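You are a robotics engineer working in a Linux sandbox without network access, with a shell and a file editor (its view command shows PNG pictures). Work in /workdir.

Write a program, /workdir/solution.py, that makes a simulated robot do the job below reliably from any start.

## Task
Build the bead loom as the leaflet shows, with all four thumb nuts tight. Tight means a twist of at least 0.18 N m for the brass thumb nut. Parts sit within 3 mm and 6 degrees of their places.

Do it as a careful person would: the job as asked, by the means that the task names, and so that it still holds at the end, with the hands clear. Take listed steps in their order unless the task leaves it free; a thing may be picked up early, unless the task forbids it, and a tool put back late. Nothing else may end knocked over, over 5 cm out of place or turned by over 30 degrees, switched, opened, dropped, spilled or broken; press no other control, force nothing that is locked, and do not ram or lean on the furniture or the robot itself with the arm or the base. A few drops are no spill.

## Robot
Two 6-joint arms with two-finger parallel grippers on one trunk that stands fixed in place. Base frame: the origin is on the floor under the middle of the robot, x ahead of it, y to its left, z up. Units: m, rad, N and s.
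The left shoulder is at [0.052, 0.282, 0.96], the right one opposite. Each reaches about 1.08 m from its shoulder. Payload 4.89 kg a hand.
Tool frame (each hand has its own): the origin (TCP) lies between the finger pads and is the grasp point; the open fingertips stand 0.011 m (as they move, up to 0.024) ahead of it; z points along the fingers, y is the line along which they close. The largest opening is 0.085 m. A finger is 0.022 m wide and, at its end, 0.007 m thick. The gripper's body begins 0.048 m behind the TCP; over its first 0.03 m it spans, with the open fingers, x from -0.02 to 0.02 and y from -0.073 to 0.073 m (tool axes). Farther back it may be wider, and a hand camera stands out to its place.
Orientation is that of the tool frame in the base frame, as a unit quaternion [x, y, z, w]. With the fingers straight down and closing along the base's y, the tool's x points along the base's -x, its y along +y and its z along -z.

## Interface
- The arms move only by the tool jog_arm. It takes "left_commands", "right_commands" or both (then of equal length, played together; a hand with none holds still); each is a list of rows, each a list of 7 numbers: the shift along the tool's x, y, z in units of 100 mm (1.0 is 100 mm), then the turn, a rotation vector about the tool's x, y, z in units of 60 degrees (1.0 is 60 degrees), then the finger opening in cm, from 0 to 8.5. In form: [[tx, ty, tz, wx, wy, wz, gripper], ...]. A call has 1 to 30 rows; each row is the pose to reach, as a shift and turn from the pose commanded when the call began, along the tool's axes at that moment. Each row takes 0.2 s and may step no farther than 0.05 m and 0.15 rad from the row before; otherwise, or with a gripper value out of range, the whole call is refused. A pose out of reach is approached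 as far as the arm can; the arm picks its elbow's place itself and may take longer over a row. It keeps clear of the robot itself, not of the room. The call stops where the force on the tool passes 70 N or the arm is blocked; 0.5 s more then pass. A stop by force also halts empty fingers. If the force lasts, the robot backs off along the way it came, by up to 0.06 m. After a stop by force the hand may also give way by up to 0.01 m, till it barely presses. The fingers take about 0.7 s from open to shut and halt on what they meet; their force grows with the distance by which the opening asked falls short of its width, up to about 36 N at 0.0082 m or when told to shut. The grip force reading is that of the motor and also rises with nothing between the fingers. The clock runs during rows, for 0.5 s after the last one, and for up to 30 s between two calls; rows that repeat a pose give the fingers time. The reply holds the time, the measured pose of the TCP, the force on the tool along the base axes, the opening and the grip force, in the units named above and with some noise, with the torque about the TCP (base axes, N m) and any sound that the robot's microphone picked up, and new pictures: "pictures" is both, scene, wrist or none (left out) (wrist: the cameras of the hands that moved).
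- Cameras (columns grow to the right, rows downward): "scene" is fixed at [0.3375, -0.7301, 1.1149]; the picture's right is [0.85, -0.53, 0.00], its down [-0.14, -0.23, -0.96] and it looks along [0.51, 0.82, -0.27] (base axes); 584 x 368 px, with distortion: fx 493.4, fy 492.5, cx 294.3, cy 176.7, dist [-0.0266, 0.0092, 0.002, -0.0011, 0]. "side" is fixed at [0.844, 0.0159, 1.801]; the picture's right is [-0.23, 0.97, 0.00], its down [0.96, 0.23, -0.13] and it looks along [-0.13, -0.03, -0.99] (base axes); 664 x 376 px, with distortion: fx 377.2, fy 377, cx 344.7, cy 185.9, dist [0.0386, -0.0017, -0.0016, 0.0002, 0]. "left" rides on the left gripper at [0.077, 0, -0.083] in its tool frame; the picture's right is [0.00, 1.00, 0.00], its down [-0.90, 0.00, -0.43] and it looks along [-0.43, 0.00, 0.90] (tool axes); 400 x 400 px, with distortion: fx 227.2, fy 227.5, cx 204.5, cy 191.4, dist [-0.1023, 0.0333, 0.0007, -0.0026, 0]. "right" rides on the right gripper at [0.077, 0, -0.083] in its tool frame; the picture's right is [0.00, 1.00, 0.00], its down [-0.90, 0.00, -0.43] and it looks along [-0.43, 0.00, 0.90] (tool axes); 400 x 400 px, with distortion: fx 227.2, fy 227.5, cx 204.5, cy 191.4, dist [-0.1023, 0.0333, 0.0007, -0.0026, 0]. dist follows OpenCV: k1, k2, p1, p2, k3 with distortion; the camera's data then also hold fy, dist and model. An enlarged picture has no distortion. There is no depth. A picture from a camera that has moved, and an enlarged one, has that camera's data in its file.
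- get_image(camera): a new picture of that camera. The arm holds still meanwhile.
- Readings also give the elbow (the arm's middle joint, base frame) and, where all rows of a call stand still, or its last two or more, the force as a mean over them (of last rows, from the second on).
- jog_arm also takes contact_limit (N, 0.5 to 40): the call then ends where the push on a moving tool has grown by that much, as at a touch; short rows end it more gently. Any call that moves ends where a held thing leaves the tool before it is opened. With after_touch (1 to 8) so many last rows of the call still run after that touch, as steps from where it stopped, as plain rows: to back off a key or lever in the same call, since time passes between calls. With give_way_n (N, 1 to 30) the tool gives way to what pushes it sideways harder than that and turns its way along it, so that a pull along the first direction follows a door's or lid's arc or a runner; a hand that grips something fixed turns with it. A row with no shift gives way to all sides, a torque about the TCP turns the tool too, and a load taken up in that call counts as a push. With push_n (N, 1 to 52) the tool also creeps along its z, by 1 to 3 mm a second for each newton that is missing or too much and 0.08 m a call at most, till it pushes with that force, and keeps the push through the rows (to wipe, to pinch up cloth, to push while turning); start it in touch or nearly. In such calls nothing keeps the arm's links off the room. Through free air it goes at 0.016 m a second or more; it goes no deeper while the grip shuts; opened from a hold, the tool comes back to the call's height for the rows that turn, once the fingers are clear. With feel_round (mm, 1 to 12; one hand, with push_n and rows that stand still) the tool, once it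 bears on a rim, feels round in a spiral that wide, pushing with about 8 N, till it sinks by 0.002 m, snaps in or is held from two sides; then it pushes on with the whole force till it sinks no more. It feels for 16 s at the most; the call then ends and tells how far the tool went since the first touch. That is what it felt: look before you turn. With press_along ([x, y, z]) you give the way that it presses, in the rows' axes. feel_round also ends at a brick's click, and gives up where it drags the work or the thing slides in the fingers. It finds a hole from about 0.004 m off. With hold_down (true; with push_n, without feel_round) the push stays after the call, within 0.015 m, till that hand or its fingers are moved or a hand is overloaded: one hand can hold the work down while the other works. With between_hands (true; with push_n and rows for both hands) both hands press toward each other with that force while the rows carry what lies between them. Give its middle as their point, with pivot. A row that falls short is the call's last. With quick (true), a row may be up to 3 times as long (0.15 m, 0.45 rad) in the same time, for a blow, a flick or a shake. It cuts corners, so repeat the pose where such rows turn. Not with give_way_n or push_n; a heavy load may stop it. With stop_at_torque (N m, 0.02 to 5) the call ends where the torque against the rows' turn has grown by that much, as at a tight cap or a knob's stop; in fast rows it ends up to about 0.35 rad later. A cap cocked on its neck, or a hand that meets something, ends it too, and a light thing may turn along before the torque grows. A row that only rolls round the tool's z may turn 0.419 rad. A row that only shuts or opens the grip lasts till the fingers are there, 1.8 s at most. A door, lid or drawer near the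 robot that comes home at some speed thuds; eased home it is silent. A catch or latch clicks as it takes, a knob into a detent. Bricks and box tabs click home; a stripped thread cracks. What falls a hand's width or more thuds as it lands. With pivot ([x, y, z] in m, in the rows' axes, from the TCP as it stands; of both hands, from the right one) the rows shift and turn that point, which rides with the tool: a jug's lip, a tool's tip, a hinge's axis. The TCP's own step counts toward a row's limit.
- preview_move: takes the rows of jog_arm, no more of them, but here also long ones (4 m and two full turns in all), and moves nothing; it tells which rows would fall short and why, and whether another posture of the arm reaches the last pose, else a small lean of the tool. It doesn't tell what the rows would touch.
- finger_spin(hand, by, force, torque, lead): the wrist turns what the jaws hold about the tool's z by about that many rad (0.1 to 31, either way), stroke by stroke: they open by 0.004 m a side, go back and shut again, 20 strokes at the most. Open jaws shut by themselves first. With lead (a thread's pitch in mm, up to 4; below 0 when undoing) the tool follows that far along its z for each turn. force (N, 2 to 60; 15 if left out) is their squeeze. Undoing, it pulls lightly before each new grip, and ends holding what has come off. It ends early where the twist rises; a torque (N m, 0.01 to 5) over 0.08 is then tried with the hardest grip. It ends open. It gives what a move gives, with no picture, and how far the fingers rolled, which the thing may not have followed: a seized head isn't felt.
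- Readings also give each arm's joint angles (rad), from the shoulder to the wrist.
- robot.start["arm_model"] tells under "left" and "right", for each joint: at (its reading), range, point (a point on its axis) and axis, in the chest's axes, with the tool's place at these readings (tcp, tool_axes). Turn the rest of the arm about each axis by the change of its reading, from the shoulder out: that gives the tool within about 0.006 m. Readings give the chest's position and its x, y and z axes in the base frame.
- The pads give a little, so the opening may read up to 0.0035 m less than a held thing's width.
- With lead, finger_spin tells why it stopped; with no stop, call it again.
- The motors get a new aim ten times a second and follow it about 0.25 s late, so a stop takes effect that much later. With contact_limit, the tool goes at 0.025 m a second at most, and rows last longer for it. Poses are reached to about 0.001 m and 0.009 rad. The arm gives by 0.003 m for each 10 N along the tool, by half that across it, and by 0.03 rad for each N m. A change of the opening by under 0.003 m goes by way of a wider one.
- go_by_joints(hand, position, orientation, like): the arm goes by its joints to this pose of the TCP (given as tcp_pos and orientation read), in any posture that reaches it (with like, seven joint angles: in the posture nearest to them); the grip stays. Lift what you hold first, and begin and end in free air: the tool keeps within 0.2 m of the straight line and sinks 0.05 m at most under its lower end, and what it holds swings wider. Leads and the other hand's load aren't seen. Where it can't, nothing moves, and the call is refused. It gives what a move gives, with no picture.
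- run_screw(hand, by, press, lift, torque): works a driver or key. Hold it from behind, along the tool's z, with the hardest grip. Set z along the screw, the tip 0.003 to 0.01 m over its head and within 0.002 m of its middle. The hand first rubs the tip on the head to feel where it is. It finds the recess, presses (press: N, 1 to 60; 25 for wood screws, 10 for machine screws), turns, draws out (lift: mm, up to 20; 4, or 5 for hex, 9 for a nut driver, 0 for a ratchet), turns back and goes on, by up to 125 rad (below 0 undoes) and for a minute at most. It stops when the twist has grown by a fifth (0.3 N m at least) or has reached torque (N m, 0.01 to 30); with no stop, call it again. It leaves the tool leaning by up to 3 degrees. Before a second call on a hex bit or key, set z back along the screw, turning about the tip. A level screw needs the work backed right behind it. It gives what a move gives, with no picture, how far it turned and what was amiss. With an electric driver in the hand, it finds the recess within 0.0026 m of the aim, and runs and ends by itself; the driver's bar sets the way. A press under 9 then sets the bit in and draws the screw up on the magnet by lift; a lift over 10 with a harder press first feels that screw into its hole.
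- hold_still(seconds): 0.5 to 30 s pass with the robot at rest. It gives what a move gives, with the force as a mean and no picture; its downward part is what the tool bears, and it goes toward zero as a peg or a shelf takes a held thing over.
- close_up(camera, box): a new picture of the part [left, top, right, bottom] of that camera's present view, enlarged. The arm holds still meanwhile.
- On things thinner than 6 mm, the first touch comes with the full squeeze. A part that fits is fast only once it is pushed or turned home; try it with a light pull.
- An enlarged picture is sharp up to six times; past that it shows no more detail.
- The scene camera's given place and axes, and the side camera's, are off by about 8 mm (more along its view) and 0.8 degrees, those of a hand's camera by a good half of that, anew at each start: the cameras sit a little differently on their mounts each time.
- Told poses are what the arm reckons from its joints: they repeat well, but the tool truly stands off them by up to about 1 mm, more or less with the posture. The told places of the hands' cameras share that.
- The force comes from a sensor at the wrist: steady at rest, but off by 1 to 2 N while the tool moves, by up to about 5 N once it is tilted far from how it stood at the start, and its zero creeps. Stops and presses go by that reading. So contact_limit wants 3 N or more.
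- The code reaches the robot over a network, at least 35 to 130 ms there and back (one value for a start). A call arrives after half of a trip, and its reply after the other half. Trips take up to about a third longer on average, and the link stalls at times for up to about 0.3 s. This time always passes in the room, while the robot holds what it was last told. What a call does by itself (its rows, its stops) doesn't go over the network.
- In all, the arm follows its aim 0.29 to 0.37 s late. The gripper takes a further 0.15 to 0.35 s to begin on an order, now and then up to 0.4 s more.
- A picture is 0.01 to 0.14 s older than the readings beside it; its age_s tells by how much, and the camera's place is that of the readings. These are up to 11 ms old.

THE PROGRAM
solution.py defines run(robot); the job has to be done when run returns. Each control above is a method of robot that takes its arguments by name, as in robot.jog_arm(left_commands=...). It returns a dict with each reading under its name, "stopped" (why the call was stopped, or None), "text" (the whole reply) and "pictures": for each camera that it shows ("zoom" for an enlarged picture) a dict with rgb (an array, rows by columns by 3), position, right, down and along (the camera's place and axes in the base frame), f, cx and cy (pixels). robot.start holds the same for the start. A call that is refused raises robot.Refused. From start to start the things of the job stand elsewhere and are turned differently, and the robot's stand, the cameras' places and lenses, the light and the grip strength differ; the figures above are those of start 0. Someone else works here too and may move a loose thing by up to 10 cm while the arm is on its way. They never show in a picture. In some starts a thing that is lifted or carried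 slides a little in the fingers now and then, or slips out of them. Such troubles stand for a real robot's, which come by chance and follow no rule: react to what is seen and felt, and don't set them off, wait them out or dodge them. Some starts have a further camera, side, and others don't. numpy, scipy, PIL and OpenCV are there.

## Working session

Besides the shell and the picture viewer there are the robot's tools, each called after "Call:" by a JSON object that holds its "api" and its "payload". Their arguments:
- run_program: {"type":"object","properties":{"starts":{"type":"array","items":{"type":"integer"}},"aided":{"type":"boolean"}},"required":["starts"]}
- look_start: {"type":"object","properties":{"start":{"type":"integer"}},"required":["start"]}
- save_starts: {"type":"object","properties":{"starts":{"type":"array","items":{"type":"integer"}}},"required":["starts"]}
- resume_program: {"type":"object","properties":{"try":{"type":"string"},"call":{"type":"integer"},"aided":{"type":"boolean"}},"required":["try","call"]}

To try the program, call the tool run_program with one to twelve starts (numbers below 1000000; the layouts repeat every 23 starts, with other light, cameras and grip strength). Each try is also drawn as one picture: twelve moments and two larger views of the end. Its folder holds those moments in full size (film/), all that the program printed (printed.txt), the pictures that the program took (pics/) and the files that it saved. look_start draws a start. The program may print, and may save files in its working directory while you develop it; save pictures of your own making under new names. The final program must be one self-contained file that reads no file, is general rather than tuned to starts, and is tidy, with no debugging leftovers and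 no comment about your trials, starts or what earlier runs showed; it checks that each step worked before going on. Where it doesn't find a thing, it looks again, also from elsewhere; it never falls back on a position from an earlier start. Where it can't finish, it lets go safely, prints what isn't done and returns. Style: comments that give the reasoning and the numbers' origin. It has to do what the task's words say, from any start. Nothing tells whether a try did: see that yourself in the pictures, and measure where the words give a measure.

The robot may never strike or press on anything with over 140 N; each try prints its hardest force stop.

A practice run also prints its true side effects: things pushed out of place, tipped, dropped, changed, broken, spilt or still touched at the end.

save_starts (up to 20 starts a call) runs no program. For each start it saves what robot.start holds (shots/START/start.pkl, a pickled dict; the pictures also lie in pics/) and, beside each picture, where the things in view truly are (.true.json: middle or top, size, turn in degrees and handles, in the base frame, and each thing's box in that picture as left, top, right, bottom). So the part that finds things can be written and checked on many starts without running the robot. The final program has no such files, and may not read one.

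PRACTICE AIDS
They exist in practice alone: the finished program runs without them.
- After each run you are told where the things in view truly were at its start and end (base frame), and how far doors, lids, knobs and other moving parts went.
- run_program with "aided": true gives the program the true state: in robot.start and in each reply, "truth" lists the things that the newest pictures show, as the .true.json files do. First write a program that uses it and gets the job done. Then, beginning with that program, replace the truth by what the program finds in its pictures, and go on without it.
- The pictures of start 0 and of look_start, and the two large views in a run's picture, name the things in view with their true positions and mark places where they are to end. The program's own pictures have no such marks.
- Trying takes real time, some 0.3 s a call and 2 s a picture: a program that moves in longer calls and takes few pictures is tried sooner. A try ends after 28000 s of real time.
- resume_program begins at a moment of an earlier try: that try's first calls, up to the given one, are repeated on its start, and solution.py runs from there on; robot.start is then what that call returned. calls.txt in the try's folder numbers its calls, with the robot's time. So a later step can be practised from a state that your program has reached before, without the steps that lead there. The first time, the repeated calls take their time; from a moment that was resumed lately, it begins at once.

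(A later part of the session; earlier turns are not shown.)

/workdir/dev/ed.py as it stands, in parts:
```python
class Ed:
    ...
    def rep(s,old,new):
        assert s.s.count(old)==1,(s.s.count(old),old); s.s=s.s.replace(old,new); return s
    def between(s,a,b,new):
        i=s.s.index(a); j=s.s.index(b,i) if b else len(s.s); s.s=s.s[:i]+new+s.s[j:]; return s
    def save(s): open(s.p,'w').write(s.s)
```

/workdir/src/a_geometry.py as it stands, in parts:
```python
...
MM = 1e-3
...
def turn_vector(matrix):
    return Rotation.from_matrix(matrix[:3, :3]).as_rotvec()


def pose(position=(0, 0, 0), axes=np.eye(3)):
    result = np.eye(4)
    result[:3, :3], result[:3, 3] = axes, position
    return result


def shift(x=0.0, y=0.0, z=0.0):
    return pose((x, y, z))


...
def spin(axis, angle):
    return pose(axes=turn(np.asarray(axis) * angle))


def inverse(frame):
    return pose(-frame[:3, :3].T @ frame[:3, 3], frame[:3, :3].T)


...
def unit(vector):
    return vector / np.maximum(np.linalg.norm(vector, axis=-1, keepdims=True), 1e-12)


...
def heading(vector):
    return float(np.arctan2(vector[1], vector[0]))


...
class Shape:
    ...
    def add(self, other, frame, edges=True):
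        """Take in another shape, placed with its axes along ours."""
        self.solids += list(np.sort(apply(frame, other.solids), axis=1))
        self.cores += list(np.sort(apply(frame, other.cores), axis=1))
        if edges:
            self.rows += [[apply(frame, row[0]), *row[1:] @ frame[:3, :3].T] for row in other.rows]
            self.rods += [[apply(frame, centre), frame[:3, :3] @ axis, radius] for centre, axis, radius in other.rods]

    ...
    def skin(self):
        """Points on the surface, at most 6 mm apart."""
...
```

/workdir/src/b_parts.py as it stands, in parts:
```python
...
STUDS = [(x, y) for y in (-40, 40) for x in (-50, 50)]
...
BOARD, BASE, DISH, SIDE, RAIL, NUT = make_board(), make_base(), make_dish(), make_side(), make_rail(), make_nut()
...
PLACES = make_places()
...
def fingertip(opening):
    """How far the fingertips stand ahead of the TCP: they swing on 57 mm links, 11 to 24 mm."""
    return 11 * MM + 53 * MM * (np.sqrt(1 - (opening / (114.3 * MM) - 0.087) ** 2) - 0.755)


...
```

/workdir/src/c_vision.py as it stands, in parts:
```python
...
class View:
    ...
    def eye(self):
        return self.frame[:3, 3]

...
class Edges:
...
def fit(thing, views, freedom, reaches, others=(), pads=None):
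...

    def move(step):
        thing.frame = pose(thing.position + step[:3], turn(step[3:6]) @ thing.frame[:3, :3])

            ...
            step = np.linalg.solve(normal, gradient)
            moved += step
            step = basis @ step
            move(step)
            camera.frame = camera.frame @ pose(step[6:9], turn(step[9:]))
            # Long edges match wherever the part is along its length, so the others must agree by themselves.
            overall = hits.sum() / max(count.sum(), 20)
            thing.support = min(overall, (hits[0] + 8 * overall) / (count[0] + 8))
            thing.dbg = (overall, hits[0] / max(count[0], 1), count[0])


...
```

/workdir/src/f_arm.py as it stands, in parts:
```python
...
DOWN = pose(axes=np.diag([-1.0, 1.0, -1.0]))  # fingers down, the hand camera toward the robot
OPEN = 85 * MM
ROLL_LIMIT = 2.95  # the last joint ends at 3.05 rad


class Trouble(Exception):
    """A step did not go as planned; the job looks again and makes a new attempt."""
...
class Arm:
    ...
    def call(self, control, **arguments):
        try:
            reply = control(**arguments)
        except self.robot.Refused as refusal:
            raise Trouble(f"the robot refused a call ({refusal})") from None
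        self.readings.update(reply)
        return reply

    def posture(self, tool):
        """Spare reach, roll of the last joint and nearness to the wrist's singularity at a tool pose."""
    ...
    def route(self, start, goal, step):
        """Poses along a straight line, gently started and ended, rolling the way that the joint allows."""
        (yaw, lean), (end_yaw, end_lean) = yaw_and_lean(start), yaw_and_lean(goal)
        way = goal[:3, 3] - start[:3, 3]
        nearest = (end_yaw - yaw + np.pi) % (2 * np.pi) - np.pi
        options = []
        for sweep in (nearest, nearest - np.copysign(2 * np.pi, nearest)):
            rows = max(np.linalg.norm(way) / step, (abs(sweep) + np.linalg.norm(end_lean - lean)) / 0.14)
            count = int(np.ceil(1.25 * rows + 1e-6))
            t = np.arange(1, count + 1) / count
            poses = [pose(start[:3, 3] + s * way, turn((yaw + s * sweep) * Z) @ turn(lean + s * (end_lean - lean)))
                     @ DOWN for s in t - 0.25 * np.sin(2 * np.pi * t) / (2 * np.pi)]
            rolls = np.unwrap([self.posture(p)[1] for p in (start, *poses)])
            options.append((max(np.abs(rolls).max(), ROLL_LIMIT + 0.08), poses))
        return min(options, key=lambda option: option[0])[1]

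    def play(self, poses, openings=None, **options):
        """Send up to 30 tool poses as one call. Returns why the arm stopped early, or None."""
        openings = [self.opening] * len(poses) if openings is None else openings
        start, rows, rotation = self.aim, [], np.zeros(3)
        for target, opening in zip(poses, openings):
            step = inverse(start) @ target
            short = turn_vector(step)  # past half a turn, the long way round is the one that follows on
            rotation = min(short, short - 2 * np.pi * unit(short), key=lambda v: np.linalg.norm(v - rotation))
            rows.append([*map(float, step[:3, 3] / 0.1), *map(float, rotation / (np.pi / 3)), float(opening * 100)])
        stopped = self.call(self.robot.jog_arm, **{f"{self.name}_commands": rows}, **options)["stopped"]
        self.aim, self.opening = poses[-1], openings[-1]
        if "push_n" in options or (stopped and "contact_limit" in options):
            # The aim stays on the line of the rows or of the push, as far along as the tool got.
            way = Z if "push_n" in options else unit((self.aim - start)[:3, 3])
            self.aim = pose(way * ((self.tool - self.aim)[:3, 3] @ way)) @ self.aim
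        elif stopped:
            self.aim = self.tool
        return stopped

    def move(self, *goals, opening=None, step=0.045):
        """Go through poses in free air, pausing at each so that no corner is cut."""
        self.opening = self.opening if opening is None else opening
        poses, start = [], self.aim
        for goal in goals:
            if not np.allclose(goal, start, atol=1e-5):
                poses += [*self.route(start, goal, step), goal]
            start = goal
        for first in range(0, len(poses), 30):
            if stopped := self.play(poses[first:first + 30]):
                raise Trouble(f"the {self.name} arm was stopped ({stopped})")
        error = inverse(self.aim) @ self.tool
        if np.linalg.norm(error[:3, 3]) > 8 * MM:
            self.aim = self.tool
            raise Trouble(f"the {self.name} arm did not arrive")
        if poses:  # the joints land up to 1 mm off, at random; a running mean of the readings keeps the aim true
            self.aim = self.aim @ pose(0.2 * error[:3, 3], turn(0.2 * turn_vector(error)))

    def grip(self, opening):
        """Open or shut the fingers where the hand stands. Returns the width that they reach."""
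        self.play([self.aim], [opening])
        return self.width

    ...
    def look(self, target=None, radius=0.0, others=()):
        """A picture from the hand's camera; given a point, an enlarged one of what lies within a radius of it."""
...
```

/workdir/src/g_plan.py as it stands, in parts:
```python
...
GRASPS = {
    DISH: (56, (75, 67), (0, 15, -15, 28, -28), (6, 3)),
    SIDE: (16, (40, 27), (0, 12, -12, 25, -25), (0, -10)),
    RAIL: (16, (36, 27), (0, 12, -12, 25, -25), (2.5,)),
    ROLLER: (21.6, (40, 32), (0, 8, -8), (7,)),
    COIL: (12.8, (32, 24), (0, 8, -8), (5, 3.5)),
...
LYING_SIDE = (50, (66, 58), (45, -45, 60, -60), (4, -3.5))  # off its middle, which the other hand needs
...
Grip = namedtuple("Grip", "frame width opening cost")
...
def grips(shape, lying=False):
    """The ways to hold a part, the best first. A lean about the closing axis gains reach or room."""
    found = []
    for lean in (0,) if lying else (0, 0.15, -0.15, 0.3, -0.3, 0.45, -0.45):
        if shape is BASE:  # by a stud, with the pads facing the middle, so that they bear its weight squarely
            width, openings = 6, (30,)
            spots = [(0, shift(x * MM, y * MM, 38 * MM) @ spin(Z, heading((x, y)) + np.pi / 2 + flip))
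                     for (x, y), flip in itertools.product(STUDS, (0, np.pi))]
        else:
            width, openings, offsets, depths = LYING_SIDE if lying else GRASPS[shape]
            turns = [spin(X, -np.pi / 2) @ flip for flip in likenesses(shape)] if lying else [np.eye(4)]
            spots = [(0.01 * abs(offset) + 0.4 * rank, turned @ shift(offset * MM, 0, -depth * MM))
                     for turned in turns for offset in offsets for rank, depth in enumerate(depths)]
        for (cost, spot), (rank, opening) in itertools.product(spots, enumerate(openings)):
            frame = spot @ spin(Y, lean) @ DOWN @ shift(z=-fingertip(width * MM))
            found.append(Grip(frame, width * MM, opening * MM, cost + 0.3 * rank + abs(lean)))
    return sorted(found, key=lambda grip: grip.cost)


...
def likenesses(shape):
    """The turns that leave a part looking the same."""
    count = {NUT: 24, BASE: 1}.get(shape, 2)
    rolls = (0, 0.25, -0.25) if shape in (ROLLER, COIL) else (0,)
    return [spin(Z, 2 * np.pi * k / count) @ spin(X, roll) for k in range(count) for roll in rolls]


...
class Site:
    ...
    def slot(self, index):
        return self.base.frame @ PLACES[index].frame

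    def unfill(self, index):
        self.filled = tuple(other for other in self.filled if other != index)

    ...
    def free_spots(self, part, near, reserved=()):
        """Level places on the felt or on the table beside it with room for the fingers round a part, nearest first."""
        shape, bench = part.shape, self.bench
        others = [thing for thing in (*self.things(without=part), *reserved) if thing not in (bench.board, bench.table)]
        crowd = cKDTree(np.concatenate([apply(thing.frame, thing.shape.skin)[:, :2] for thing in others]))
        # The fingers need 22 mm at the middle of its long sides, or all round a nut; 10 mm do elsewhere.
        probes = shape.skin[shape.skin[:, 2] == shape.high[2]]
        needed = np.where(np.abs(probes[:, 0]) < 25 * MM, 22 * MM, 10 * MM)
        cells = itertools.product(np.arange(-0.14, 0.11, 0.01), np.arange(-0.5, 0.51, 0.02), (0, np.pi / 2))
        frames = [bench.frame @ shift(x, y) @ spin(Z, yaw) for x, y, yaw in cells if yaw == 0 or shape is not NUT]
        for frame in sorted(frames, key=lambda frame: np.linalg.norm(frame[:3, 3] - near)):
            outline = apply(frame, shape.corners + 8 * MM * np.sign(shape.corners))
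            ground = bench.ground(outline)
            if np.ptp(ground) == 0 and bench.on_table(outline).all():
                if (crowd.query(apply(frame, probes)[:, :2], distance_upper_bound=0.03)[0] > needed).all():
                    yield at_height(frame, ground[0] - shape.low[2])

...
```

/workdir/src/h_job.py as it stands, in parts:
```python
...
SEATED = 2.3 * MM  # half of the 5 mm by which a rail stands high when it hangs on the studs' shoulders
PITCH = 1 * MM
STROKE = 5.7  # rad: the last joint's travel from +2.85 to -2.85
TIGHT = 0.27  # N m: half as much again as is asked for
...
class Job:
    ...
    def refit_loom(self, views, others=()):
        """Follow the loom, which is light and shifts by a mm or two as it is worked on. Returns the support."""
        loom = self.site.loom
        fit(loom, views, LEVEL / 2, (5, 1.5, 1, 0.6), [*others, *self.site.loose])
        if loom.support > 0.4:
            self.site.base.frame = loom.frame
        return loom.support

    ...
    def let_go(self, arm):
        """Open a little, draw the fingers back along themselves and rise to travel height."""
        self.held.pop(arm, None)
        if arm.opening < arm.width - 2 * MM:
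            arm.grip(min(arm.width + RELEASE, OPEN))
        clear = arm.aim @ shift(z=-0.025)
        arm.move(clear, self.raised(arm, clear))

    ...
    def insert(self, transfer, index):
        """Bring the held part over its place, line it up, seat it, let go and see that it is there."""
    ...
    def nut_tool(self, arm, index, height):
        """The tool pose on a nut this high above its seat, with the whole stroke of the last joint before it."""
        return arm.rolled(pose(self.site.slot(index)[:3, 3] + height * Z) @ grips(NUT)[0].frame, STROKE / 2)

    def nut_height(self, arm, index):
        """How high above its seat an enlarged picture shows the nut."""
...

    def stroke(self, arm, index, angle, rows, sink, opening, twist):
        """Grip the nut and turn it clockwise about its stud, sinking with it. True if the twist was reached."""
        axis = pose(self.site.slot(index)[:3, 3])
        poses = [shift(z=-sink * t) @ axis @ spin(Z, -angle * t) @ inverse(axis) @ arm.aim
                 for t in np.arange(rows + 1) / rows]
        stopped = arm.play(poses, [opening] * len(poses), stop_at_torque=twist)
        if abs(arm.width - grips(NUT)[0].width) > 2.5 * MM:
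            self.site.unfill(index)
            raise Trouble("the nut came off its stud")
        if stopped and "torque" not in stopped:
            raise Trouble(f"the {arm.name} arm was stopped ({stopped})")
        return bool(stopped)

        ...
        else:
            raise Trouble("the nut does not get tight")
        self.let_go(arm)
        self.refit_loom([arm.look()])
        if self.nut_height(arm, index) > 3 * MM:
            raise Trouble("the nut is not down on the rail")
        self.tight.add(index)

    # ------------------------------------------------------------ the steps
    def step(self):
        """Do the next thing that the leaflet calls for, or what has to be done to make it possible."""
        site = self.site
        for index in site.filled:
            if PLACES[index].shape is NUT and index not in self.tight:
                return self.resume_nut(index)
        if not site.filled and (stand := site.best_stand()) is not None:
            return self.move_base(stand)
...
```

```bash
cd /workdir/dev; ls; cat ev.py cases.py ev9.py ev8.py x_dev.py ed.py
```

```text
build.sh
cases.py
colours.pkl
colours.py
common.py
d1.txt
d2.txt
dry.py
ed.py
ev.py
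ev1.py
ev2.py
ev3.py
ev4.py
ev5.py
ev6.py
ev7.py
ev8.py
ev9.py
h_job_draft.py
layouts.py
layouts.txt
layouts2.py
lib0.py
lib1.py
mosaic.py
ov.py
replay.py
scenes.png
sides.png
t1.py
t10.py
t11.py
t12.py
t13.py
t14.py
t15.py
t16.py
t17.py
t18.py
t19.py
t2.py
t20.py
t21.py
t22.py
t23.py
t24.py
t25.py
t3.py
t4.py
t5.py
t6.py
t7.py
t8.py
t9.py
v.png
v2.png
x_dev.py
x_proto.py
x_proto2.py
x_proto3.py
x_survey.py
x_test1.py
# helpers to evaluate the present vision code on saved cases
from common import *
from cases import unpack
import functools,types
NAMES={s.name:s for s in(BOARD,BASE,DISH,SIDE,RAIL,NUT,ROLLER,COIL,RACKS,TABLE,LEAFLET)}
def TH(t): return Thing(make_loom(t[2]) if t[0]=='loom' else make_hand(t[2]) if t[0]=='hand' else NAMES[t[0]],t[1].copy())
@functools.lru_cache(2)
def calls(run): return pickle.load(open(f'/workdir/runs/{run}/calls.pkl','rb'))
@functools.lru_cache(40)
def _vw(run,call):
    C=calls(run); p,=unpack(C[call][2])['pictures'].values(); v=View(p); name=C[call][1]['camera']
    tool=lambda r:pose(r[name+'_tcp_pos'],Rotation.from_quat(r[name+'_orientation']).as_matrix())
    last=[r for m,a,r in C[:call] if not isinstance(r,str) and name+'_tcp_pos' in r][-1]
    v.told=tool(last)@inverse(tool(C[0][2]))@View(unpack(C[0][2])['pictures'][name]).told
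    return v
def VW(c):
    out=[]
    for v in c['views']:
        w=_vw(c['run'],v['call']); w.camera.frame,w.camera.felt,w.hands=v['cam'],v['felt'],[TH(h) for h in v['hands']]; out.append(w)
    return out
def cases(kind,*pats):
    return [c for p in pats or [''] for f in sorted(glob.glob(f'/workdir/runs/{p}*/cases.pkl')) for c in pickle.load(open(f,'rb')) if c['kind']==kind]
def true(c,thing):
    name={'loom':'base'}.get(thing.shape.name,thing.shape.name).split()[-1]
    T=[t for t in c['truth'] or [] if t['name'].split()[-1]==name]
    if not T: return None
    t=min(T,key=lambda t:np.linalg.norm(np.array(t['centre'])-thing.position)); th=from_truth(t); th.tilt=t['tilt'] if thing.shape not in(ROLLER,COIL) else 0
    return th
def err(c,thing):
    t=true(c,thing)
    if t is None: return None
    dy=0 if thing.shape is NUT else (np.degrees(heading(thing.frame[:,0])-heading(t.frame[:,0]))+90)%180-90
    return np.r_[(thing.position-t.position)*1000,dy,np.degrees(tilt(thing.frame))-t.tilt]
def job(c):
    j=Job.__new__(Job); j.site=s=Site(Bench(c['bench']),[]); s.base=Thing(BASE,c['base'].copy()); s.filled=c['filled']; s.loose=[TH(p) for p in c['loose']]; j.held={}; return j
# cases.py RUN...: replays a try with its own solution.py and saves the inputs of every vision step in a neutral form
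import sys,glob,pickle,os,io,contextlib,cv2,numpy as np
def unpack(r):
    r=dict(r)
    if r.get('pictures'): r['pictures']={k:dict(p,rgb=cv2.imdecode(np.frombuffer(p['rgb'],np.uint8),1)) for k,p in r['pictures'].items()}
    return r
class End(BaseException): pass
class Replay:
    class Refused(Exception): pass
    def __init__(s,d): s.calls=pickle.load(open(d+'/calls.pkl','rb')); s.start=unpack(s.calls[0][2]); s.n=0; s.truth=s.start.get('truth'); s.pics={}
    def __getattr__(s,name):
        def g(**k):
            s.n+=1
            if s.n>=len(s.calls): raise End()
            m,a,r=s.calls[s.n]; assert m==name,(s.n,m,name)
            if isinstance(r,str): raise s.Refused(r)
            if r.get('pictures'): s.truth=r.get('truth')
            return unpack(r)
        return g
def collect(d):
    G={}; exec(compile(open(d+'/solution.py').read().split('# ================= development')[0],'s','exec'),G); R=Replay(d); out=[]; J=[None]; depth=[0]
    looms={}; ml=G['make_loom']
    def make_loom(f): s=ml(f); looms[id(s)]=f; return s
    G['make_loom']=make_loom
    hands={}; mh=G['make_hand']
    def make_hand(f): s=mh(f); hands[id(s)]=f; return s
    G['make_hand']=make_hand
    th=lambda t:(t.shape.name,t.frame.copy(),looms.get(id(t.shape),hands.get(id(t.shape))))
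    oi=G['View'].__init__
    def vi(s,*a,**k): oi(s,*a,**k); s.call=R.n
    G['View'].__init__=vi
    vw=lambda v:dict(call=v.call,cam=v.camera.frame.copy(),felt=v.camera.felt,hands=[th(h) for h in v.hands])
    def hook(cls,name,f):
        old=getattr(G[cls],name)
        def g(self,*a,**k):
            c=f(self,*a,**k) if not depth[0] else None
            if c: c.update(kind=name,n=R.n,truth=R.truth,run=os.path.basename(d)); out.append(c)
            depth[0]+=1
            try: return old(self,*a,**k)
            finally: depth[0]-=1
        setattr(G[cls],name,g)
    site=lambda j:dict(bench=j.site.bench.frame.copy(),base=j.site.base.frame.copy() if j.site.base else None,filled=j.site.filled,loose=[th(p) for p in j.site.loose])
    hook('Bench','search',lambda s,shape,count,views,others:dict(bench=s.frame.copy(),shape=shape.name,count=count,views=[vw(v) for v in views],others=[th(o) for o in others]))
    hook('Bench','refine',lambda s,t,views,others,rough=False:dict(bench=s.frame.copy(),thing=th(t),views=[vw(v) for v in views],others=[th(o) for o in others]))
    hook('Job','see_held',lambda s,arm,view,others=():dict(site(s),tool=arm.tool,thing=(s.held[arm].part.shape.name,arm.tool@G['inverse'](s.held[arm].grip.frame),None),views=[vw(view)],others=[th(o) for o in others]))
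    hook('Job','refit_loom',lambda s,views,others=():dict(site(s),views=[vw(v) for v in views],others=[th(o) for o in others]))
    hook('Job','sits_in',lambda s,index,views:dict(site(s),index=index,views=[vw(v) for v in views]))
    with contextlib.redirect_stdout(io.StringIO()):
        try: G['run'](R)
        except BaseException as e: err=repr(e)
        else: err=''
    pickle.dump(out,open(d+'/cases.pkl','wb')); print(d,len(out),R.n,len(R.calls),err[:80])
if __name__=='__main__':
    for p in sys.argv[1:]:
        for d in sorted(glob.glob(f'/workdir/runs/{p}*')):
            if not os.path.exists(d+'/cases.pkl'): collect(d)
# supports (overall / cross) of the fits in all saved cases
from ev import *
import collections
R=collections.defaultdict(list)
def rec(k,c,t):
    e=err(c,t); R[k].append((t.support,*t.dbg,np.linalg.norm(e[:3]) if e is not None else -1,c['run'][-2:],c['n']))
for c in cases('see_held',*sys.argv[1:]):
    v,=VW(c); T=[]
    for freedom, reaches in (((2, 0.7, 0.3, 0, 2, 8), (3, 1.5, 1, 0.6)), ((8, 0.7, 8, 0, 150, 8), (10, 4, 2, 1, 0.6))):
        p=TH(c['thing']); fit(p,[v],np.kron(np.eye(2),c['tool'][:3,:3])*freedom*MM,reaches,[TH(o) for o in c['others']]); T.append(p)
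    rec('held '+p.shape.name,c,T[bool(T[1].support>T[0].support+0.12)])
for c in cases('refine',*sys.argv[1:]):
    t=TH(c['thing']); V=VW(c); r=Bench(c['bench']).refine(t,V,[TH(o) for o in c['others']])
    fit(r,V,FREE*0,(1,0.8),[TH(o) for o in c['others']]); rec('sight '+t.shape.name,c,r)
for c in cases('refit_loom',*sys.argv[1:]):
    j=job(c); t=j.site.loom; V=VW(c); fit(t, V, LEVEL / 2, (5, 1.5, 1, 0.6), [*[TH(o) for o in c['others']], *j.site.loose]); rec('loom%d'%min(len(V),2),c,t)
for k,v in sorted(R.items()):
    v.sort(); print(k,len(v),'median %.2f err %.1f'%(np.median([x[0] for x in v]),np.median([x[4] for x in v])),' | '.join('%.2f (%.2f %.2f n%d) e%.1f %s#%d'%x for x in v[:5]))
    print('      worst err',' | '.join('%.2f (%.2f %.2f n%d) e%.1f %s#%d'%x for x in sorted(v,key=lambda x:-x[4])[:4]))
from ev import *
ims=[]
for kind,run,n in eval(sys.argv[1]):
  for c in cases(kind,run):
    if c['n']!=n: continue
    V=VW(c)
    if kind=='refine': r=Bench(c['bench']).refine(TH(c['thing']),V,[TH(o) for o in c['others']])
    else: r=TH(c['thing'])
    print(run,n,show(r),err(c,r),[ (t['centre'],t['yaw'],t['tilt']) for t in c['truth'] if t['name'].split()[-1]==r.shape.name.split()[-1]])
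    ims.append(overlay(V[0],[r],k=2))
mosaic(ims,'/workdir/dev/v.png',2,800)


# ================= development wrapper (not part of the final program)
import pickle, traceback, time, functools
np.set_printoptions(precision=1, suppress=True, linewidth=200)
_LOG, _DEPTH, _STATE = [], [0], {}
def _log(*a): _LOG.append('  ' * _DEPTH[0] + ' '.join(map(str, a)))
def _pack(r):
    r = dict(r)
    if r.get('pictures'):
        r['pictures'] = {k: dict(p, rgb=cv2.imencode('.png', np.ascontiguousarray(p['rgb']))[1].tobytes()) for k, p in r['pictures'].items()}
    return r
class _Proxy:
    def __init__(s, robot):
        s._r, s.start, s.Refused, s.calls, s.last = robot, robot.start, robot.Refused, [('start', {}, _pack(robot.start))], dict(robot.start)
    def __getattr__(s, name):
        f = getattr(s._r, name)
        def g(**k):
            try: r = f(**k)
            except s.Refused as e:
                s.calls.append((name, k, str(e))); _log('REFUSED', name, e); raise
            s.calls.append((name, k, _pack(r))); s.last.update(r)
            n = len(s.calls) - 1
            if name == 'jog_arm':
                for h in ('left', 'right'):
                    if h + '_commands' in k:
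                        o = {a: b for a, b in k.items() if 'commands' not in a and a != 'press_along'}
                        _log(f"#{n} t={r['t']} {h[0].upper()} {len(k[h + '_commands'])}rows", o or '', np.array(r[h + '_tcp_pos']) * 1000, 'F', np.array(r[h + '_contact_force']),
                             'Tz %.3f' % r[h + '_torque'][2], 'w %.1f' % (r[h + '_grip_width'] * 1000), 'j %.2f' % r[h + '_joint angles'][-1],
                             ('STOP ' + r['stopped'][:70]) if r['stopped'] else '', *[f'SOUND {v}' for a, v in r.items() if 'sound' in a and v])
            else: _log(f"#{n} t={r.get('t')}", name, k)
            return r
        return g
def _near(name, p):
    T = [t for t in _STATE['robot'].last.get('truth') or [] if name.split()[-1] in t['name'].split()[-1]]
    if not T: return ''
    t = min(T, key=lambda t: np.linalg.norm(np.array(t['centre']) - p))
    c = np.array(t['centre']) - (0.042 * Z if name == 'base' else 0)
    return f"err {(p - c) * 1000} true yaw {t['yaw']} tilt {t['tilt']}"
def _show(v):
    if isinstance(v, Thing):
        return f"{v.shape.name}@{v.position * 1000} yaw {np.degrees(heading(v.frame[:3, 0])):.1f} tilt {np.degrees(tilt(v.frame)):.1f} s={v.support:.2f} " + _near(v.shape.name, v.position)
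    if isinstance(v, Transfer): return f"[{v.arm.name} {_show(v.part)} cost {v.grip.cost:.2f} lean {angle_between(v.pick[:3, 2], -Z):.2f}]"
    if isinstance(v, Arm): return v.name
    if isinstance(v, np.ndarray) and v.shape == (4, 4): return f"T{v[:3, 3] * 1000}/{np.degrees(heading(v[:3, 0])):.1f}/{np.degrees(min(tilt(v), np.pi - tilt(v))):.1f}"
    if isinstance(v, (float, np.floating)): return f"{v:.4f}"
    if isinstance(v, (list, tuple, View)): return '.'
    return str(v)
def _trace(cls, names):
    for name in names.split():
        if not hasattr(cls, name): continue
        def wrap(f, name=name):
            @functools.wraps(f)
            def g(self, *a, **k):
                _log('>', name, *map(_show, a)); n = len(_LOG); _DEPTH[0] += 1; t0 = time.process_time()
                try: r = f(self, *a, **k)
                except Trouble as e:
                    _log('!!', e); raise
                finally: _DEPTH[0] -= 1
                extra = _show(self.site.base) if name == 'refit_loom' else _near(a[1].shape.name, r[:3, 3]) if name == 'sight' else ''
                if r is not None and not isinstance(r, list):
                    if len(_LOG) == n: _LOG[-1] += f' = {_show(r)} {extra}'
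                    else: _log('<', name, '=', _show(r), extra)
                if name == 'take_stock':
                    for p in self.site.loose: _log('   ', _show(p))
                return r
            return g
        setattr(cls, name, wrap(getattr(cls, name)))
_trace(Job, 'find_bench survey take_stock refit_loom sits_in fetch take sight see_held set_down relocate stand_up put_aside align wiggle seat insert start_nut resume_nut nut_height screw move_base free_hands check_nuts')
_trace(Bench, 'refine') if False else None
_run = run
def run(robot):
    _STATE['robot'] = proxy = _Proxy(robot)
    t0 = time.process_time()
    try: _run(proxy)
    except BaseException:
        _log(traceback.format_exc()); print(traceback.format_exc()[-900:])
    finally:
        print('t', proxy.last['t'], 'calls', len(proxy.calls), 'cpu %.0f' % (time.process_time() - t0))
        open(_STATE.get('log', 'log.txt'), 'w').write('\n'.join(_LOG) + '\n')
        if 'log' not in _STATE: pickle.dump(proxy.calls, open('calls.pkl', 'wb'))
class Ed:
    def __init__(s,p): s.p='/workdir/src/'+p; s.s=open(s.p).read()
    def rep(s,old,new):
        assert s.s.count(old)==1,(s.s.count(old),old); s.s=s.s.replace(old,new); return s
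    def between(s,a,b,new):
        i=s.s.index(a); j=s.s.index(b,i) if b else len(s.s); s.s=s.s[:i]+new+s.s[j:]; return s
    def save(s): open(s.p,'w').write(s.s)
```

```bash
cd /workdir/dev; time python3 ev9.py 016 2>&1 | tail -60
```

```text
held coil bar 17 median 0.79 err 1.2 0.42 (0.51 0.40 n35) e7.2 t9#250 | 0.50 (0.57 0.49 n35) e8.1 t9#232 | 0.55 (0.58 0.54 n35) e8.6 t9#241 | 0.66 (0.69 0.65 n34) e1.3 t3#148 | 0.71 (0.72 0.71 n34) e1.9 t3#134
      worst err 0.55 (0.58 0.54 n35) e8.6 t9#241 | 0.50 (0.57 0.49 n35) e8.1 t9#232 | 0.42 (0.51 0.40 n35) e7.2 t9#250 | 0.71 (0.72 0.71 n34) e1.9 t3#134
held dish 4 median 0.95 err 1.1 0.87 (0.87 0.93 n61) e0.5 t3#58 | 0.94 (0.94 0.98 n61) e2.0 t7#58 | 0.96 (0.96 0.98 n61) e0.5 t9#70 | 0.97 (0.98 0.97 n61) e1.8 13#128
      worst err 0.94 (0.94 0.98 n61) e2.0 t7#58 | 0.97 (0.98 0.97 n61) e1.8 13#128 | 0.87 (0.87 0.93 n61) e0.5 t3#58 | 0.96 (0.96 0.98 n61) e0.5 t9#70
held nut 12 median 0.84 err 1.0 0.76 (0.76 0.77 n52) e3.0 t7#298 | 0.77 (0.78 0.77 n52) e1.4 t7#372 | 0.80 (0.80 0.81 n53) e0.7 t3#192 | 0.81 (0.81 0.81 n52) e0.8 t3#312 | 0.82 (0.82 0.83 n53) e1.2 13#468
      worst err 0.76 (0.76 0.77 n52) e3.0 t7#298 | 0.77 (0.78 0.77 n52) e1.4 t7#372 | 0.85 (0.85 0.85 n52) e1.4 13#436 | 0.85 (0.85 0.85 n52) e1.2 t7#431
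held rail 6 median 0.84 err 0.7 0.74 (0.76 0.74 n27) e0.7 13#329 | 0.76 (0.85 0.74 n27) e0.4 t7#264 | 0.84 (0.92 0.81 n27) e1.3 t7#281 | 0.84 (0.93 0.81 n27) e0.5 t3#161 | 0.87 (0.92 0.85 n27) e0.8 t3#174
      worst err 0.84 (0.92 0.81 n27) e1.3 t7#281 | 0.88 (0.90 0.88 n24) e1.0 13#313 | 0.87 (0.92 0.85 n27) e0.8 t3#174 | 0.74 (0.76 0.74 n27) e0.7 13#329
held roller 8 median 0.81 err 0.8 0.72 (0.78 0.71 n48) e0.6 t3#103 | 0.74 (0.82 0.73 n48) e1.0 t3#118 | 0.79 (0.80 0.79 n48) e1.2 13#185 | 0.80 (0.80 0.86 n49) e1.0 t7#207 | 0.81 (0.82 0.81 n48) e0.6 t9#126
      worst err 0.79 (0.80 0.79 n48) e1.2 13#185 | 0.74 (0.82 0.73 n48) e1.0 t3#118 | 0.80 (0.80 0.86 n49) e1.0 t7#207 | 0.93 (0.93 0.94 n48) e1.0 13#200
held side 14 median 0.70 err 1.4 0.17 (0.41 0.14 n69) e42.1 t7#128 | 0.23 (0.43 0.21 n71) e43.3 t7#137 | 0.29 (0.49 0.28 n98) e43.7 t7#120 | 0.37 (0.49 0.35 n57) e36.1 t7#146 | 0.69 (0.80 0.68 n65) e1.9 t7#191
      worst err 0.29 (0.49 0.28 n98) e43.7 t7#120 | 0.23 (0.43 0.21 n71) e43.3 t7#137 | 0.17 (0.41 0.14 n69) e42.1 t7#128 | 0.37 (0.49 0.35 n57) e36.1 t7#146
loom1 110 median 0.76 err 1.0 0.41 (0.74 0.38 n117) e3.6 t7#288 | 0.49 (0.78 0.48 n208) e1.5 t3#240 | 0.49 (0.67 0.48 n249) e0.9 t3#343 | 0.50 (0.78 0.49 n220) e1.1 t3#222 | 0.54 (0.63 0.54 n209) e2.1 t7#462
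      worst err 0.41 (0.74 0.38 n117) e3.6 t7#288 | 0.61 (0.69 0.61 n190) e2.3 t7#431 | 0.54 (0.63 0.54 n209) e2.1 t7#462 | 0.64 (0.73 0.64 n185) e2.0 t3#140
loom2 30 median 0.79 err 0.8 0.57 (0.57 0.61 n2109) e0.9 t3#400 | 0.61 (0.61 0.62 n2032) e1.0 t3#279 | 0.61 (0.64 0.61 n2257) e1.0 t3#341 | 0.63 (0.64 0.63 n4421) e0.7 t3#422 | 0.63 (0.68 0.63 n1993) e1.0 t7#400
      worst err 0.79 (0.79 0.79 n2438) e1.4 13#292 | 0.85 (0.85 0.85 n1305) e1.3 13#92 | 0.64 (0.65 0.64 n1716) e1.2 t3#220 | 0.81 (0.81 0.82 n1561) e1.2 13#25
sight base 8 median 0.80 err 0.9 0.77 (0.77 0.89 n146) e1.2 t3#40 | 0.77 (0.77 0.85 n172) e0.7 t7#50 | 0.79 (0.79 0.93 n147) e1.3 t3#50 | 0.80 (0.80 0.93 n165) e0.4 t9#62 | 0.80 (0.83 0.80 n158) e0.8 t7#40
      worst err 0.86 (0.86 0.95 n154) e1.4 13#107 | 0.79 (0.79 0.93 n147) e1.3 t3#50 | 0.77 (0.77 0.89 n146) e1.2 t3#40 | 0.83 (0.83 0.98 n165) e1.1 13#117
sight coil bar 14 median 0.79 err 1.3 0.05 (0.05 0.17 n23) e116.6 t9#288 | 0.46 (0.66 0.39 n23) e7.7 t9#226 | 0.63 (0.75 0.59 n27) e6.9 t9#189 | 0.67 (0.73 0.66 n35) e1.6 t9#264 | 0.73 (0.85 0.71 n34) e1.8 t3#128
      worst err 0.05 (0.05 0.17 n23) e116.6 t9#288 | 0.46 (0.66 0.39 n23) e7.7 t9#226 | 0.63 (0.75 0.59 n27) e6.9 t9#189 | 0.73 (0.85 0.71 n34) e1.8 t3#128
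sight dish 11 median 0.80 err 1.1 0.44 (0.55 0.43 n61) e1.1 t7#52 | 0.45 (0.52 0.44 n61) e0.9 t7#38 | 0.59 (0.61 0.59 n61) e1.0 t7#28 | 0.67 (0.78 0.66 n61) e1.6 13#40 | 0.68 (0.76 0.67 n61) e1.1 t9#64
      worst err 0.84 (0.84 0.85 n61) e5.8 13#121 | 0.80 (0.80 0.89 n61) e5.5 13#50 | 0.67 (0.78 0.66 n61) e1.6 13#40 | 0.82 (0.82 0.93 n61) e1.3 t3#52
sight nut 26 median 0.85 err 1.0 0.72 (0.72 0.73 n52) e1.0 t9#50 | 0.74 (0.74 0.75 n52) e0.8 t7#496 | 0.77 (0.77 0.78 n49) e0.5 t7#484 | 0.79 (0.79 0.78 n51) e1.4 t7#361 | 0.80 (0.80 0.81 n52) e1.6 t3#38
      worst err 0.98 (0.98 0.98 n49) e1.8 t7#351 | 0.85 (0.85 0.85 n52) e1.8 13#105 | 0.80 (0.80 0.81 n52) e1.6 t3#38 | 0.85 (0.85 0.86 n51) e1.5 t3#184
sight rail 6 median 0.91 err 1.1 0.79 (0.93 0.74 n27) e1.0 t3#168 | 0.82 (0.95 0.78 n27) e1.3 t7#258 | 0.91 (0.97 0.89 n27) e0.7 t3#155 | 0.91 (0.97 0.89 n27) e1.1 13#307 | 0.91 (0.97 0.89 n27) e1.2 t7#275
      worst err 0.82 (0.95 0.78 n27) e1.3 t7#258 | 0.91 (0.97 0.89 n27) e1.2 t7#275 | 0.91 (0.97 0.89 n27) e1.1 13#307 | 0.91 (0.98 0.89 n27) e1.1 13#323
sight roller 8 median 0.78 err 0.9 0.72 (0.85 0.70 n46) e1.4 t3#112 | 0.73 (0.86 0.71 n49) e0.7 t7#201 | 0.77 (0.88 0.76 n49) e0.6 t7#216 | 0.78 (0.88 0.77 n47) e1.0 t3#97 | 0.79 (0.88 0.77 n48) e0.7 t9#135
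      worst err 0.72 (0.85 0.70 n46) e1.4 t3#112 | 0.87 (0.92 0.86 n49) e1.2 13#179 | 0.79 (0.89 0.77 n48) e1.1 13#194 | 0.78 (0.88 0.77 n47) e1.0 t3#97
sight side 14 median 0.85 err 1.1 0.14 (0.40 0.09 n35) e41.7 t7#111 | 0.16 (0.63 0.06 n35) e46.4 t7#113 | 0.31 (0.55 0.29 n99) e43.1 t7#160 | 0.82 (0.91 0.82 n76) e0.9 t3#81 | 0.83 (0.83 1.00 n35) e1.4 13#152
      worst err 0.16 (0.63 0.06 n35) e46.4 t7#113 | 0.31 (0.55 0.29 n99) e43.1 t7#160 | 0.14 (0.40 0.09 n35) e41.7 t7#111 | 0.83 (0.83 1.00 n35) e1.4 13#152
real	0m31.960s
user	0m50.726s
sys	0m0.354s
```

```bash
cd /workdir/dev; cat > /tmp/e1.py <<'E'
import sys; sys.path.insert(0,'/workdir/dev')
from ed import Ed
Ed('c_vision.py').rep('''            thing.dbg = (overall, hits[0] / max(count[0], 1), count[0])
''','').save()

e=Ed('f_arm.py')
e.between('    def play(','    def move(','''    def play(self, poses, opening=None, **options):
        """Go through tool poses, 30 to a call. Returns why the arm stopped early, or None."""
        self.opening = self.opening if opening is None else opening
        for first in range(0, len(poses), 30):
            start, rows, rotation = self.aim, [], np.zeros(3)
            for target in poses[first:first + 30]:
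                step = inverse(start) @ target
                short = turn_vector(step)  # past half a turn, the long way round is the one that follows on
                rotation = min(short, short - 2 * np.pi * unit(short), key=lambda v: np.linalg.norm(v - rotation))
                rows.append(np.r_[step[:3, 3] / 0.1, rotation / (np.pi / 3), self.opening * 100].tolist())
            stopped = self.call(self.robot.jog_arm, **{f"{self.name}_commands": rows}, **options)["stopped"]
            self.aim = poses[first + len(rows) - 1]
            if "push_n" in options or (stopped and "contact_limit" in options):
                # The aim stays on the line of the rows or of the push, as far along as the tool got.
                way = Z if "push_n" in options else unit((self.aim - start)[:3, 3])
                self.aim = pose(way * ((self.tool - self.aim)[:3, 3] @ way)) @ self.aim
            elif stopped:
                self.aim = self.tool
            if stopped:
                return stopped
        return None

''')
e.rep('''        self.opening = self.opening if opening is None else opening
        poses, start = [], self.aim
''','''        poses, start = [], self.aim
''')
e.rep('''        for first in range(0, len(poses), 30):
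            if stopped := self.play(poses[first:first + 30]):
                raise Trouble(f"the {self.name} arm was stopped ({stopped})")
''','''        if stopped := self.play(poses, opening):
            raise Trouble(f"the {self.name} arm was stopped ({stopped})")
''')
e.rep("self.play([self.aim], [opening])","self.play([self.aim], opening)")
e.save()

e=Ed('g_plan.py')
e.rep('''        probes = shape.skin[shape.skin[:, 2] == shape.high[2]]
''','''        probes = np.unique(shape.skin * [1, 1, 0], axis=0)
''')
e.between('    for lean in (0,) if lying','    return sorted(found','''    for lean in (0,) if lying else (0, 0.15, -0.15, 0.3, -0.3, 0.45, -0.45, 0.65, -0.65):
        if shape is BASE:  # by a stud, with the pads facing the middle, so that they bear its weight squarely
            width, openings = 6, (30,)
            spots = [(0, shift(x * MM, y * MM, 38 * MM) @ spin(Z, heading((x, y)) + np.pi / 2 + flip))
                     for (x, y), flip in itertools.product(STUDS, (0, np.pi))]
        else:
            width, openings, offsets, depths = LYING_SIDE if lying else GRASPS[shape]
            turns = [spin(X, -np.pi / 2) @ flip for flip in likenesses(shape)] if lying else [np.eye(4)]
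            # A corner of the 22 mm wide fingers dips as they lean; it stays 1.5 mm above the part's underside.
            deepest = -shape.low[2] / MM - 1.5 - 11 * abs(np.sin(lean))
            depths = dict.fromkeys(min(depth, deepest) for depth in depths)
            spots = [(0.01 * abs(offset) + 0.4 * rank, turned @ shift(offset * MM, 0, -depth * MM))
                     for turned in turns for offset in offsets for rank, depth in enumerate(depths)]
        for (cost, spot), (rank, opening) in itertools.product(spots, enumerate(openings)):
            frame = spot @ spin(Y, lean) @ DOWN @ shift(z=-fingertip(width * MM))
            found.append(Grip(frame, width * MM, opening * MM, cost + 0.3 * rank + 1.5 * abs(lean)))
''')
e.save()

e=Ed('h_job.py')
e.between('    def stroke(','    # ------------------------------------------------------------ the steps','''    def stroke(self, arm, index, angle, step, sink, opening, twist):
        """Grip the nut and turn it clockwise about its stud, sinking with it. True if the twist was reached."""
        axis = pose(self.site.slot(index)[:3, 3])
        poses = [shift(z=-sink * t) @ axis @ spin(Z, -angle * t) @ inverse(axis) @ arm.aim
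                 for t in np.linspace(0, 1, int(angle / step) + 2)]
        stopped = arm.play(poses, opening, stop_at_torque=twist)
        if abs(arm.width - NUT_WIDTH) > 2.5 * MM:
            self.site.unfill(index)
            raise Trouble("the nut came off its stud")
        if stopped and "torque" not in stopped:
            raise Trouble(f"the {arm.name} arm was stopped ({stopped})")
        return bool(stopped)

    def screw(self, arm, index, height):
        """Run a nut down stroke by stroke, from this height above its seat, and tighten it."""
        lead, down = PITCH * STROKE / (2 * np.pi), height < 1.5 * MM
        for count in range(15):  # 7 mm of thread take 8 strokes
            if down:  # slowly and with the full grip, as the twist now grows by 0.5 N m a radian
                if self.stroke(arm, index, 1.1, 0.039, 0, 0, TIGHT):
                    break
                down = False
            else:
                # The first stroke also presses the nut onto the thread, and is no pure roll, so its rows are short.
                # With half the full grip, the pads slip before the delay of the stop can overtighten the nut.
                step, sink = (ROLL_STEP, lead) if count else (TURN_STEP, lead + MM)
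                sink = np.clip(height, 0, sink)
                down = self.stroke(arm, index, STROKE, step, sink, NUT_WIDTH - 4.5 * MM, 0.12)
                height -= sink
            start, back = self.nut_tool(arm, index, height), STROKE / 2 - arm.posture(arm.aim)[1]
            rolls = [start @ spin(Z, angle) for angle in np.linspace(back, 0, int(abs(back) / ROLL_STEP) + 2)]
            arm.play([arm.aim, *rolls], NUT_WIDTH + 9 * MM)
        else:
            raise Trouble("the nut does not get tight")
        if count or STROKE / 2 - arm.posture(arm.aim)[1] > 0.2:  # it turned, which may ease the other nut on its rail
            self.tight = {other for other in self.tight if PLACES[other].frame[1, 3] != PLACES[index].frame[1, 3]}
        self.let_go(arm)
        self.refit_loom([arm.look()])
        if self.nut_height(arm, index) > 3 * MM:
            raise Trouble("the nut is not down on the rail")
        self.tight.add(index)

''')
e.rep('''PITCH = 1 * MM
''','''PITCH, NUT_WIDTH = 1 * MM, GRASPS[NUT][0] * MM
''')
e.save()
e=Ed('f_arm.py')
e.rep('''ROLL_LIMIT = 2.95  # the last joint ends at 3.05 rad
''','''ROLL_LIMIT = 2.95  # the last joint ends at 3.05 rad
TURN_STEP, ROLL_STEP = 0.14, 0.41  # a row may turn by 0.15 rad, or by 0.419 rad if it only rolls
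''')
e.rep("np.linalg.norm(end_lean - lean)) / 0.14)","np.linalg.norm(end_lean - lean)) / TURN_STEP)")
e.save()
E
python3 /tmp/e1.py; grep -n "play(" ../src/*.py; grep -n "REFUSED" -B12 ../runs/016*/log.txt | cut -c1-230 | head -60
```

```text
../src/f_arm.py:101:    def play(self, poses, opening=None, **options):
../src/f_arm.py:130:        if stopped := self.play(poses, opening):
../src/f_arm.py:141:        self.play([self.aim], opening)
../src/f_arm.py:151:        self.play([pose(-way * k / count) @ goal for k in reversed(range(count))], contact_limit=limit)
../src/h_job.py:267:        arm.play(poses, push_n=4, press_along=[float(-value) for value in arm.aim[2, :3]])
../src/h_job.py:363:        stopped = arm.play(poses, opening, stop_at_torque=twist)
../src/h_job.py:388:            arm.play([arm.aim, *rolls], NUT_WIDTH + 9 * MM)
../runs/016_start3/log.txt-365-  #189 t=355.1 R 30rows  [837.9 -30.1 889.4] F [-0.1 -0.2 -0.2] Tz 0.000 w 25.2 j -2.77 
../runs/016_start3/log.txt-366-  #190 t=356.3 R 2rows  [844.9 -30.1 889.5] F [ 0.   0.1 -0.6] Tz -0.010 w 25.2 j -2.85 
../runs/016_start3/log.txt-367-  > align right T[-50. -40.  83.]/0.0/0.0
../runs/016_start3/log.txt-368-    #191 t=None get_image {'camera': 'right'}
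../runs/016_start3/log.txt-369-    #192 t=None close_up {'camera': 'right', 'box': [136, 167, 282, 312]}
../runs/016_start3/log.txt-370-    > see_held right . = nut@[847.  -28.5 868.4] yaw -178.6 tilt 0.4 s=0.35 err [2.  1.5 0.4] true yaw -134.0 tilt 0 
../runs/016_start3/log.txt-371-    > refit_loom . . = 0.8303 base@[805.6  21.1 750.6] yaw 89.9 tilt 0.0 s=0.58 err [1.6 3.1 0.6] true yaw -90.0 tilt 0
../runs/016_start3/log.txt-372-  < align = T[843.3 -30.7 854.6]/1.1/0.2 
../runs/016_start3/log.txt-373-  #193 t=357.9 R 2rows  [843.5 -30.2 866. ] F [ 0.5  0.5 -0.4] Tz -0.010 w 25.2 j -2.85 
../runs/016_start3/log.txt-374-  #194 t=360.4 R 10rows {'contact_limit': 4} [843.5 -30.4 860.3] F [0.1 0.3 1. ] Tz 0.020 w 25.2 j -2.85 STOP stopped in row 10 (right hand): the force on the tool changed by as mu
../runs/016_start3/log.txt-375-  > screw right 9 0.0057
../runs/016_start3/log.txt-376-    #195 t=364.2 R 15rows {'stop_at_torque': 0.12} [844.6 -29.1 859. ] F [ 2.8  3.6 -0.7] Tz -0.020 w 25.2 j 2.85 
../runs/016_start3/log.txt:377:    REFUSED jog_arm row 2 steps farther than a row can; nothing moved
--
../runs/016_start3/log.txt-455-> start_nut [left nut@[711.6 146.5 757.6] yaw 1.3 tilt 0.0 s=0.76 err [  1.6  -0.5 -11.4] true yaw 126.0 tilt 2 cost 0.00 lean 0.00] 10
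../runs/016_start3/log.txt-456-  #249 t=490.9 L 29rows  [846.6  76.1 889.2] F [-0.6 -0.7 -0.8] Tz 0.010 w 25.5 j 2.85 
../runs/016_start3/log.txt-457-  > align left T[ 50. -40.  83.]/0.0/0.0
../runs/016_start3/log.txt-458-    #250 t=None get_image {'camera': 'left'}
../runs/016_start3/log.txt-459-    #251 t=None close_up {'camera': 'left', 'box': [131, 161, 277, 307]}
../runs/016_start3/log.txt-460-    > see_held left . = nut@[847.8  74.8 868.9] yaw 149.1 tilt 0.2 s=0.93 err [ 0.8 -1.2  0.9] true yaw -80.0 tilt 2 
../runs/016_start3/log.txt-461-    > refit_loom . . = 0.9056 base@[807.   22.3 750.6] yaw 90.8 tilt 0.0 s=0.58 err [ 1.  -0.7  0.6] true yaw -89.0 tilt 0
../runs/016_start3/log.txt-462-  < align = T[845.1  74.1 853.8]/-31.3/0.1 
../runs/016_start3/log.txt-463-  #252 t=492.5 L 2rows  [845.4  73.8 864.5] F [ 0.2 -0.7 -1. ] Tz 0.020 w 25.5 j 2.85 
../runs/016_start3/log.txt-464-  #253 t=494.4 L 9rows {'contact_limit': 4} [845.2  74.2 860.4] F [ 0.3 -0.6 -0.2] Tz 0.030 w 25.2 j 2.85 STOP stopped in row 6 (left hand): the force on the tool changed by as much
../runs/016_start3/log.txt-465-  > screw left 10 0.0066
../runs/016_start3/log.txt-466-    #254 t=498.2 L 15rows {'stop_at_torque': 0.12} [845.5  73.6 859.3] F [ 2.7 -0.8  1.4] Tz 0.050 w 25.2 j -2.85 
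../runs/016_start3/log.txt:467:    REFUSED jog_arm row 2 steps farther than a row can; nothing moved
--
../runs/016_start3/log.txt-545-  #309 t=630.2 L 30rows  [756.8 -34.1 889.1] F [-0.1 -1.2 -1.1] Tz 0.000 w 26.0 j 2.62 
../runs/016_start3/log.txt-546-  #310 t=631.8 L 4rows  [768.8 -27.7 890.1] F [-0.8 -1.  -0.6] Tz 0.030 w 26.0 j 2.85 
../runs/016_start3/log.txt-547-  > align left T[-50.  40.  83.]/0.0/0.0
../runs/016_start3/log.txt-548-    #311 t=None get_image {'camera': 'left'}
../runs/016_start3/log.txt-549-    #312 t=None close_up {'camera': 'left', 'box': [131, 161, 277, 307]}
../runs/016_start3/log.txt-550-    > see_held left . = nut@[771.2 -30.  868.4] yaw 140.7 tilt 0.2 s=0.81 err [ 1.2 -1.   0.4] true yaw -130.0 tilt 1 
../runs/016_start3/log.txt-551-    > refit_loom . . = 0.7774 base@[808.1  22.4 750.6] yaw 90.2 tilt 0.0 s=0.58 err [ 1.1 -0.6  0.6] true yaw -89.0 tilt 0
../runs/016_start3/log.txt-552-  < align = T[765.8 -25.5 855.2]/-39.5/0.1 
../runs/016_start3/log.txt-553-  #313 t=633.3 L 2rows  [766.4 -25.5 865.9] F [-0.3 -1.3 -0.7] Tz 0.020 w 26.0 j 2.85 
../runs/016_start3/log.txt-554-  #314 t=635.7 L 9rows {'contact_limit': 4} [765.8 -25.8 860.9] F [-0.5 -1.   0. ] Tz 0.020 w 26.0 j 2.85 STOP stopped in row 9 (left hand): the force on the tool changed by as much
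../runs/016_start3/log.txt-555-  > screw left 11 0.0057
../runs/016_start3/log.txt-556-    #315 t=639.4 L 15rows {'stop_at_torque': 0.12} [765.7 -27.5 859.7] F [ 2.7 -0.2  1.9] Tz 0.040 w 26.0 j -2.84 
../runs/016_start3/log.txt:557:    REFUSED jog_arm row 2 steps farther than a row can; nothing moved
--
../runs/016_start3/log.txt-632-  #369 t=768.0 R 30rows  [761.   63.8 888.9] F [-0.2  0.3 -0.3] Tz -0.040 w 25.5 j -2.70 
../runs/016_start3/log.txt-633-  #370 t=769.4 R 3rows  [768.   76.5 890. ] F [ 0.1 -0.3 -0.3] Tz -0.020 w 25.5 j -2.85 
../runs/016_start3/log.txt-634-  > align right T[50. 40. 83.]/0.0/0.0
../runs/016_start3/log.txt-635-    #371 t=None get_image {'camera': 'right'}
../runs/016_start3/log.txt-636-    #372 t=None close_up {'camera': 'right', 'box': [136, 167, 282, 312]}
../runs/016_start3/log.txt-637-    > see_held right . = nut@[769.6  79.1 867.6] yaw -170.5 tilt 0.5 s=0.81 err [ 0.6  3.1 -0.4] true yaw 94.0 tilt 0 
../runs/016_start3/log.txt-638-    > refit_loom . . = 0.6374 base@[808.2  28.2 750.6] yaw 90.2 tilt 0.0 s=0.58 err [1.2 3.2 0.6] true yaw -90.0 tilt 0
../runs/016_start3/log.txt-639-  < align = T[766.1  75.5 856. ]/9.5/0.5 
../runs/016_start3/log.txt-640-  #373 t=770.9 R 2rows  [766.4  75.3 867.4] F [0.3 0.3 0.8] Tz -0.030 w 25.5 j -2.85 
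../runs/016_start3/log.txt-641-  #374 t=773.2 R 10rows {'contact_limit': 4} [766.   75.2 861.3] F [-0.2  0.   1.5] Tz 0.000 w 25.5 j -2.85 STOP stopped in row 8 (right hand): the force on the tool changed by as muc
../runs/016_start3/log.txt-642-  > screw right 12 0.0053
../runs/016_start3/log.txt-643-    #375 t=776.9 R 15rows {'stop_at_torque': 0.12} [767.3  77.7 860.3] F [ 0.7  5.  -0.3] Tz 0.030 w 25.5 j 2.85 
../runs/016_start3/log.txt:644:    REFUSED jog_arm row 2 steps farther than a row can; nothing moved
--
../runs/016_start7/log.txt-555-> start_nut [left nut@[732.9  38.4 756.7] yaw 5.1 tilt 0.0 s=0.69 err [ -0.1   1.4 -12.3] true yaw -80.0 tilt 0 cost 0.00 lean 0.00] 10
../runs/016_start7/log.txt-556-  #296 t=575.8 L 29rows  [853.7  48.  888.5] F [-0.6 -0.1 -0.1] Tz 0.020 w 25.2 j 2.84 
../runs/016_start7/log.txt-557-  > align left T[ 50. -40.  83.]/0.0/0.0
../runs/016_start7/log.txt-558-    #297 t=None get_image {'camera': 'left'}
```

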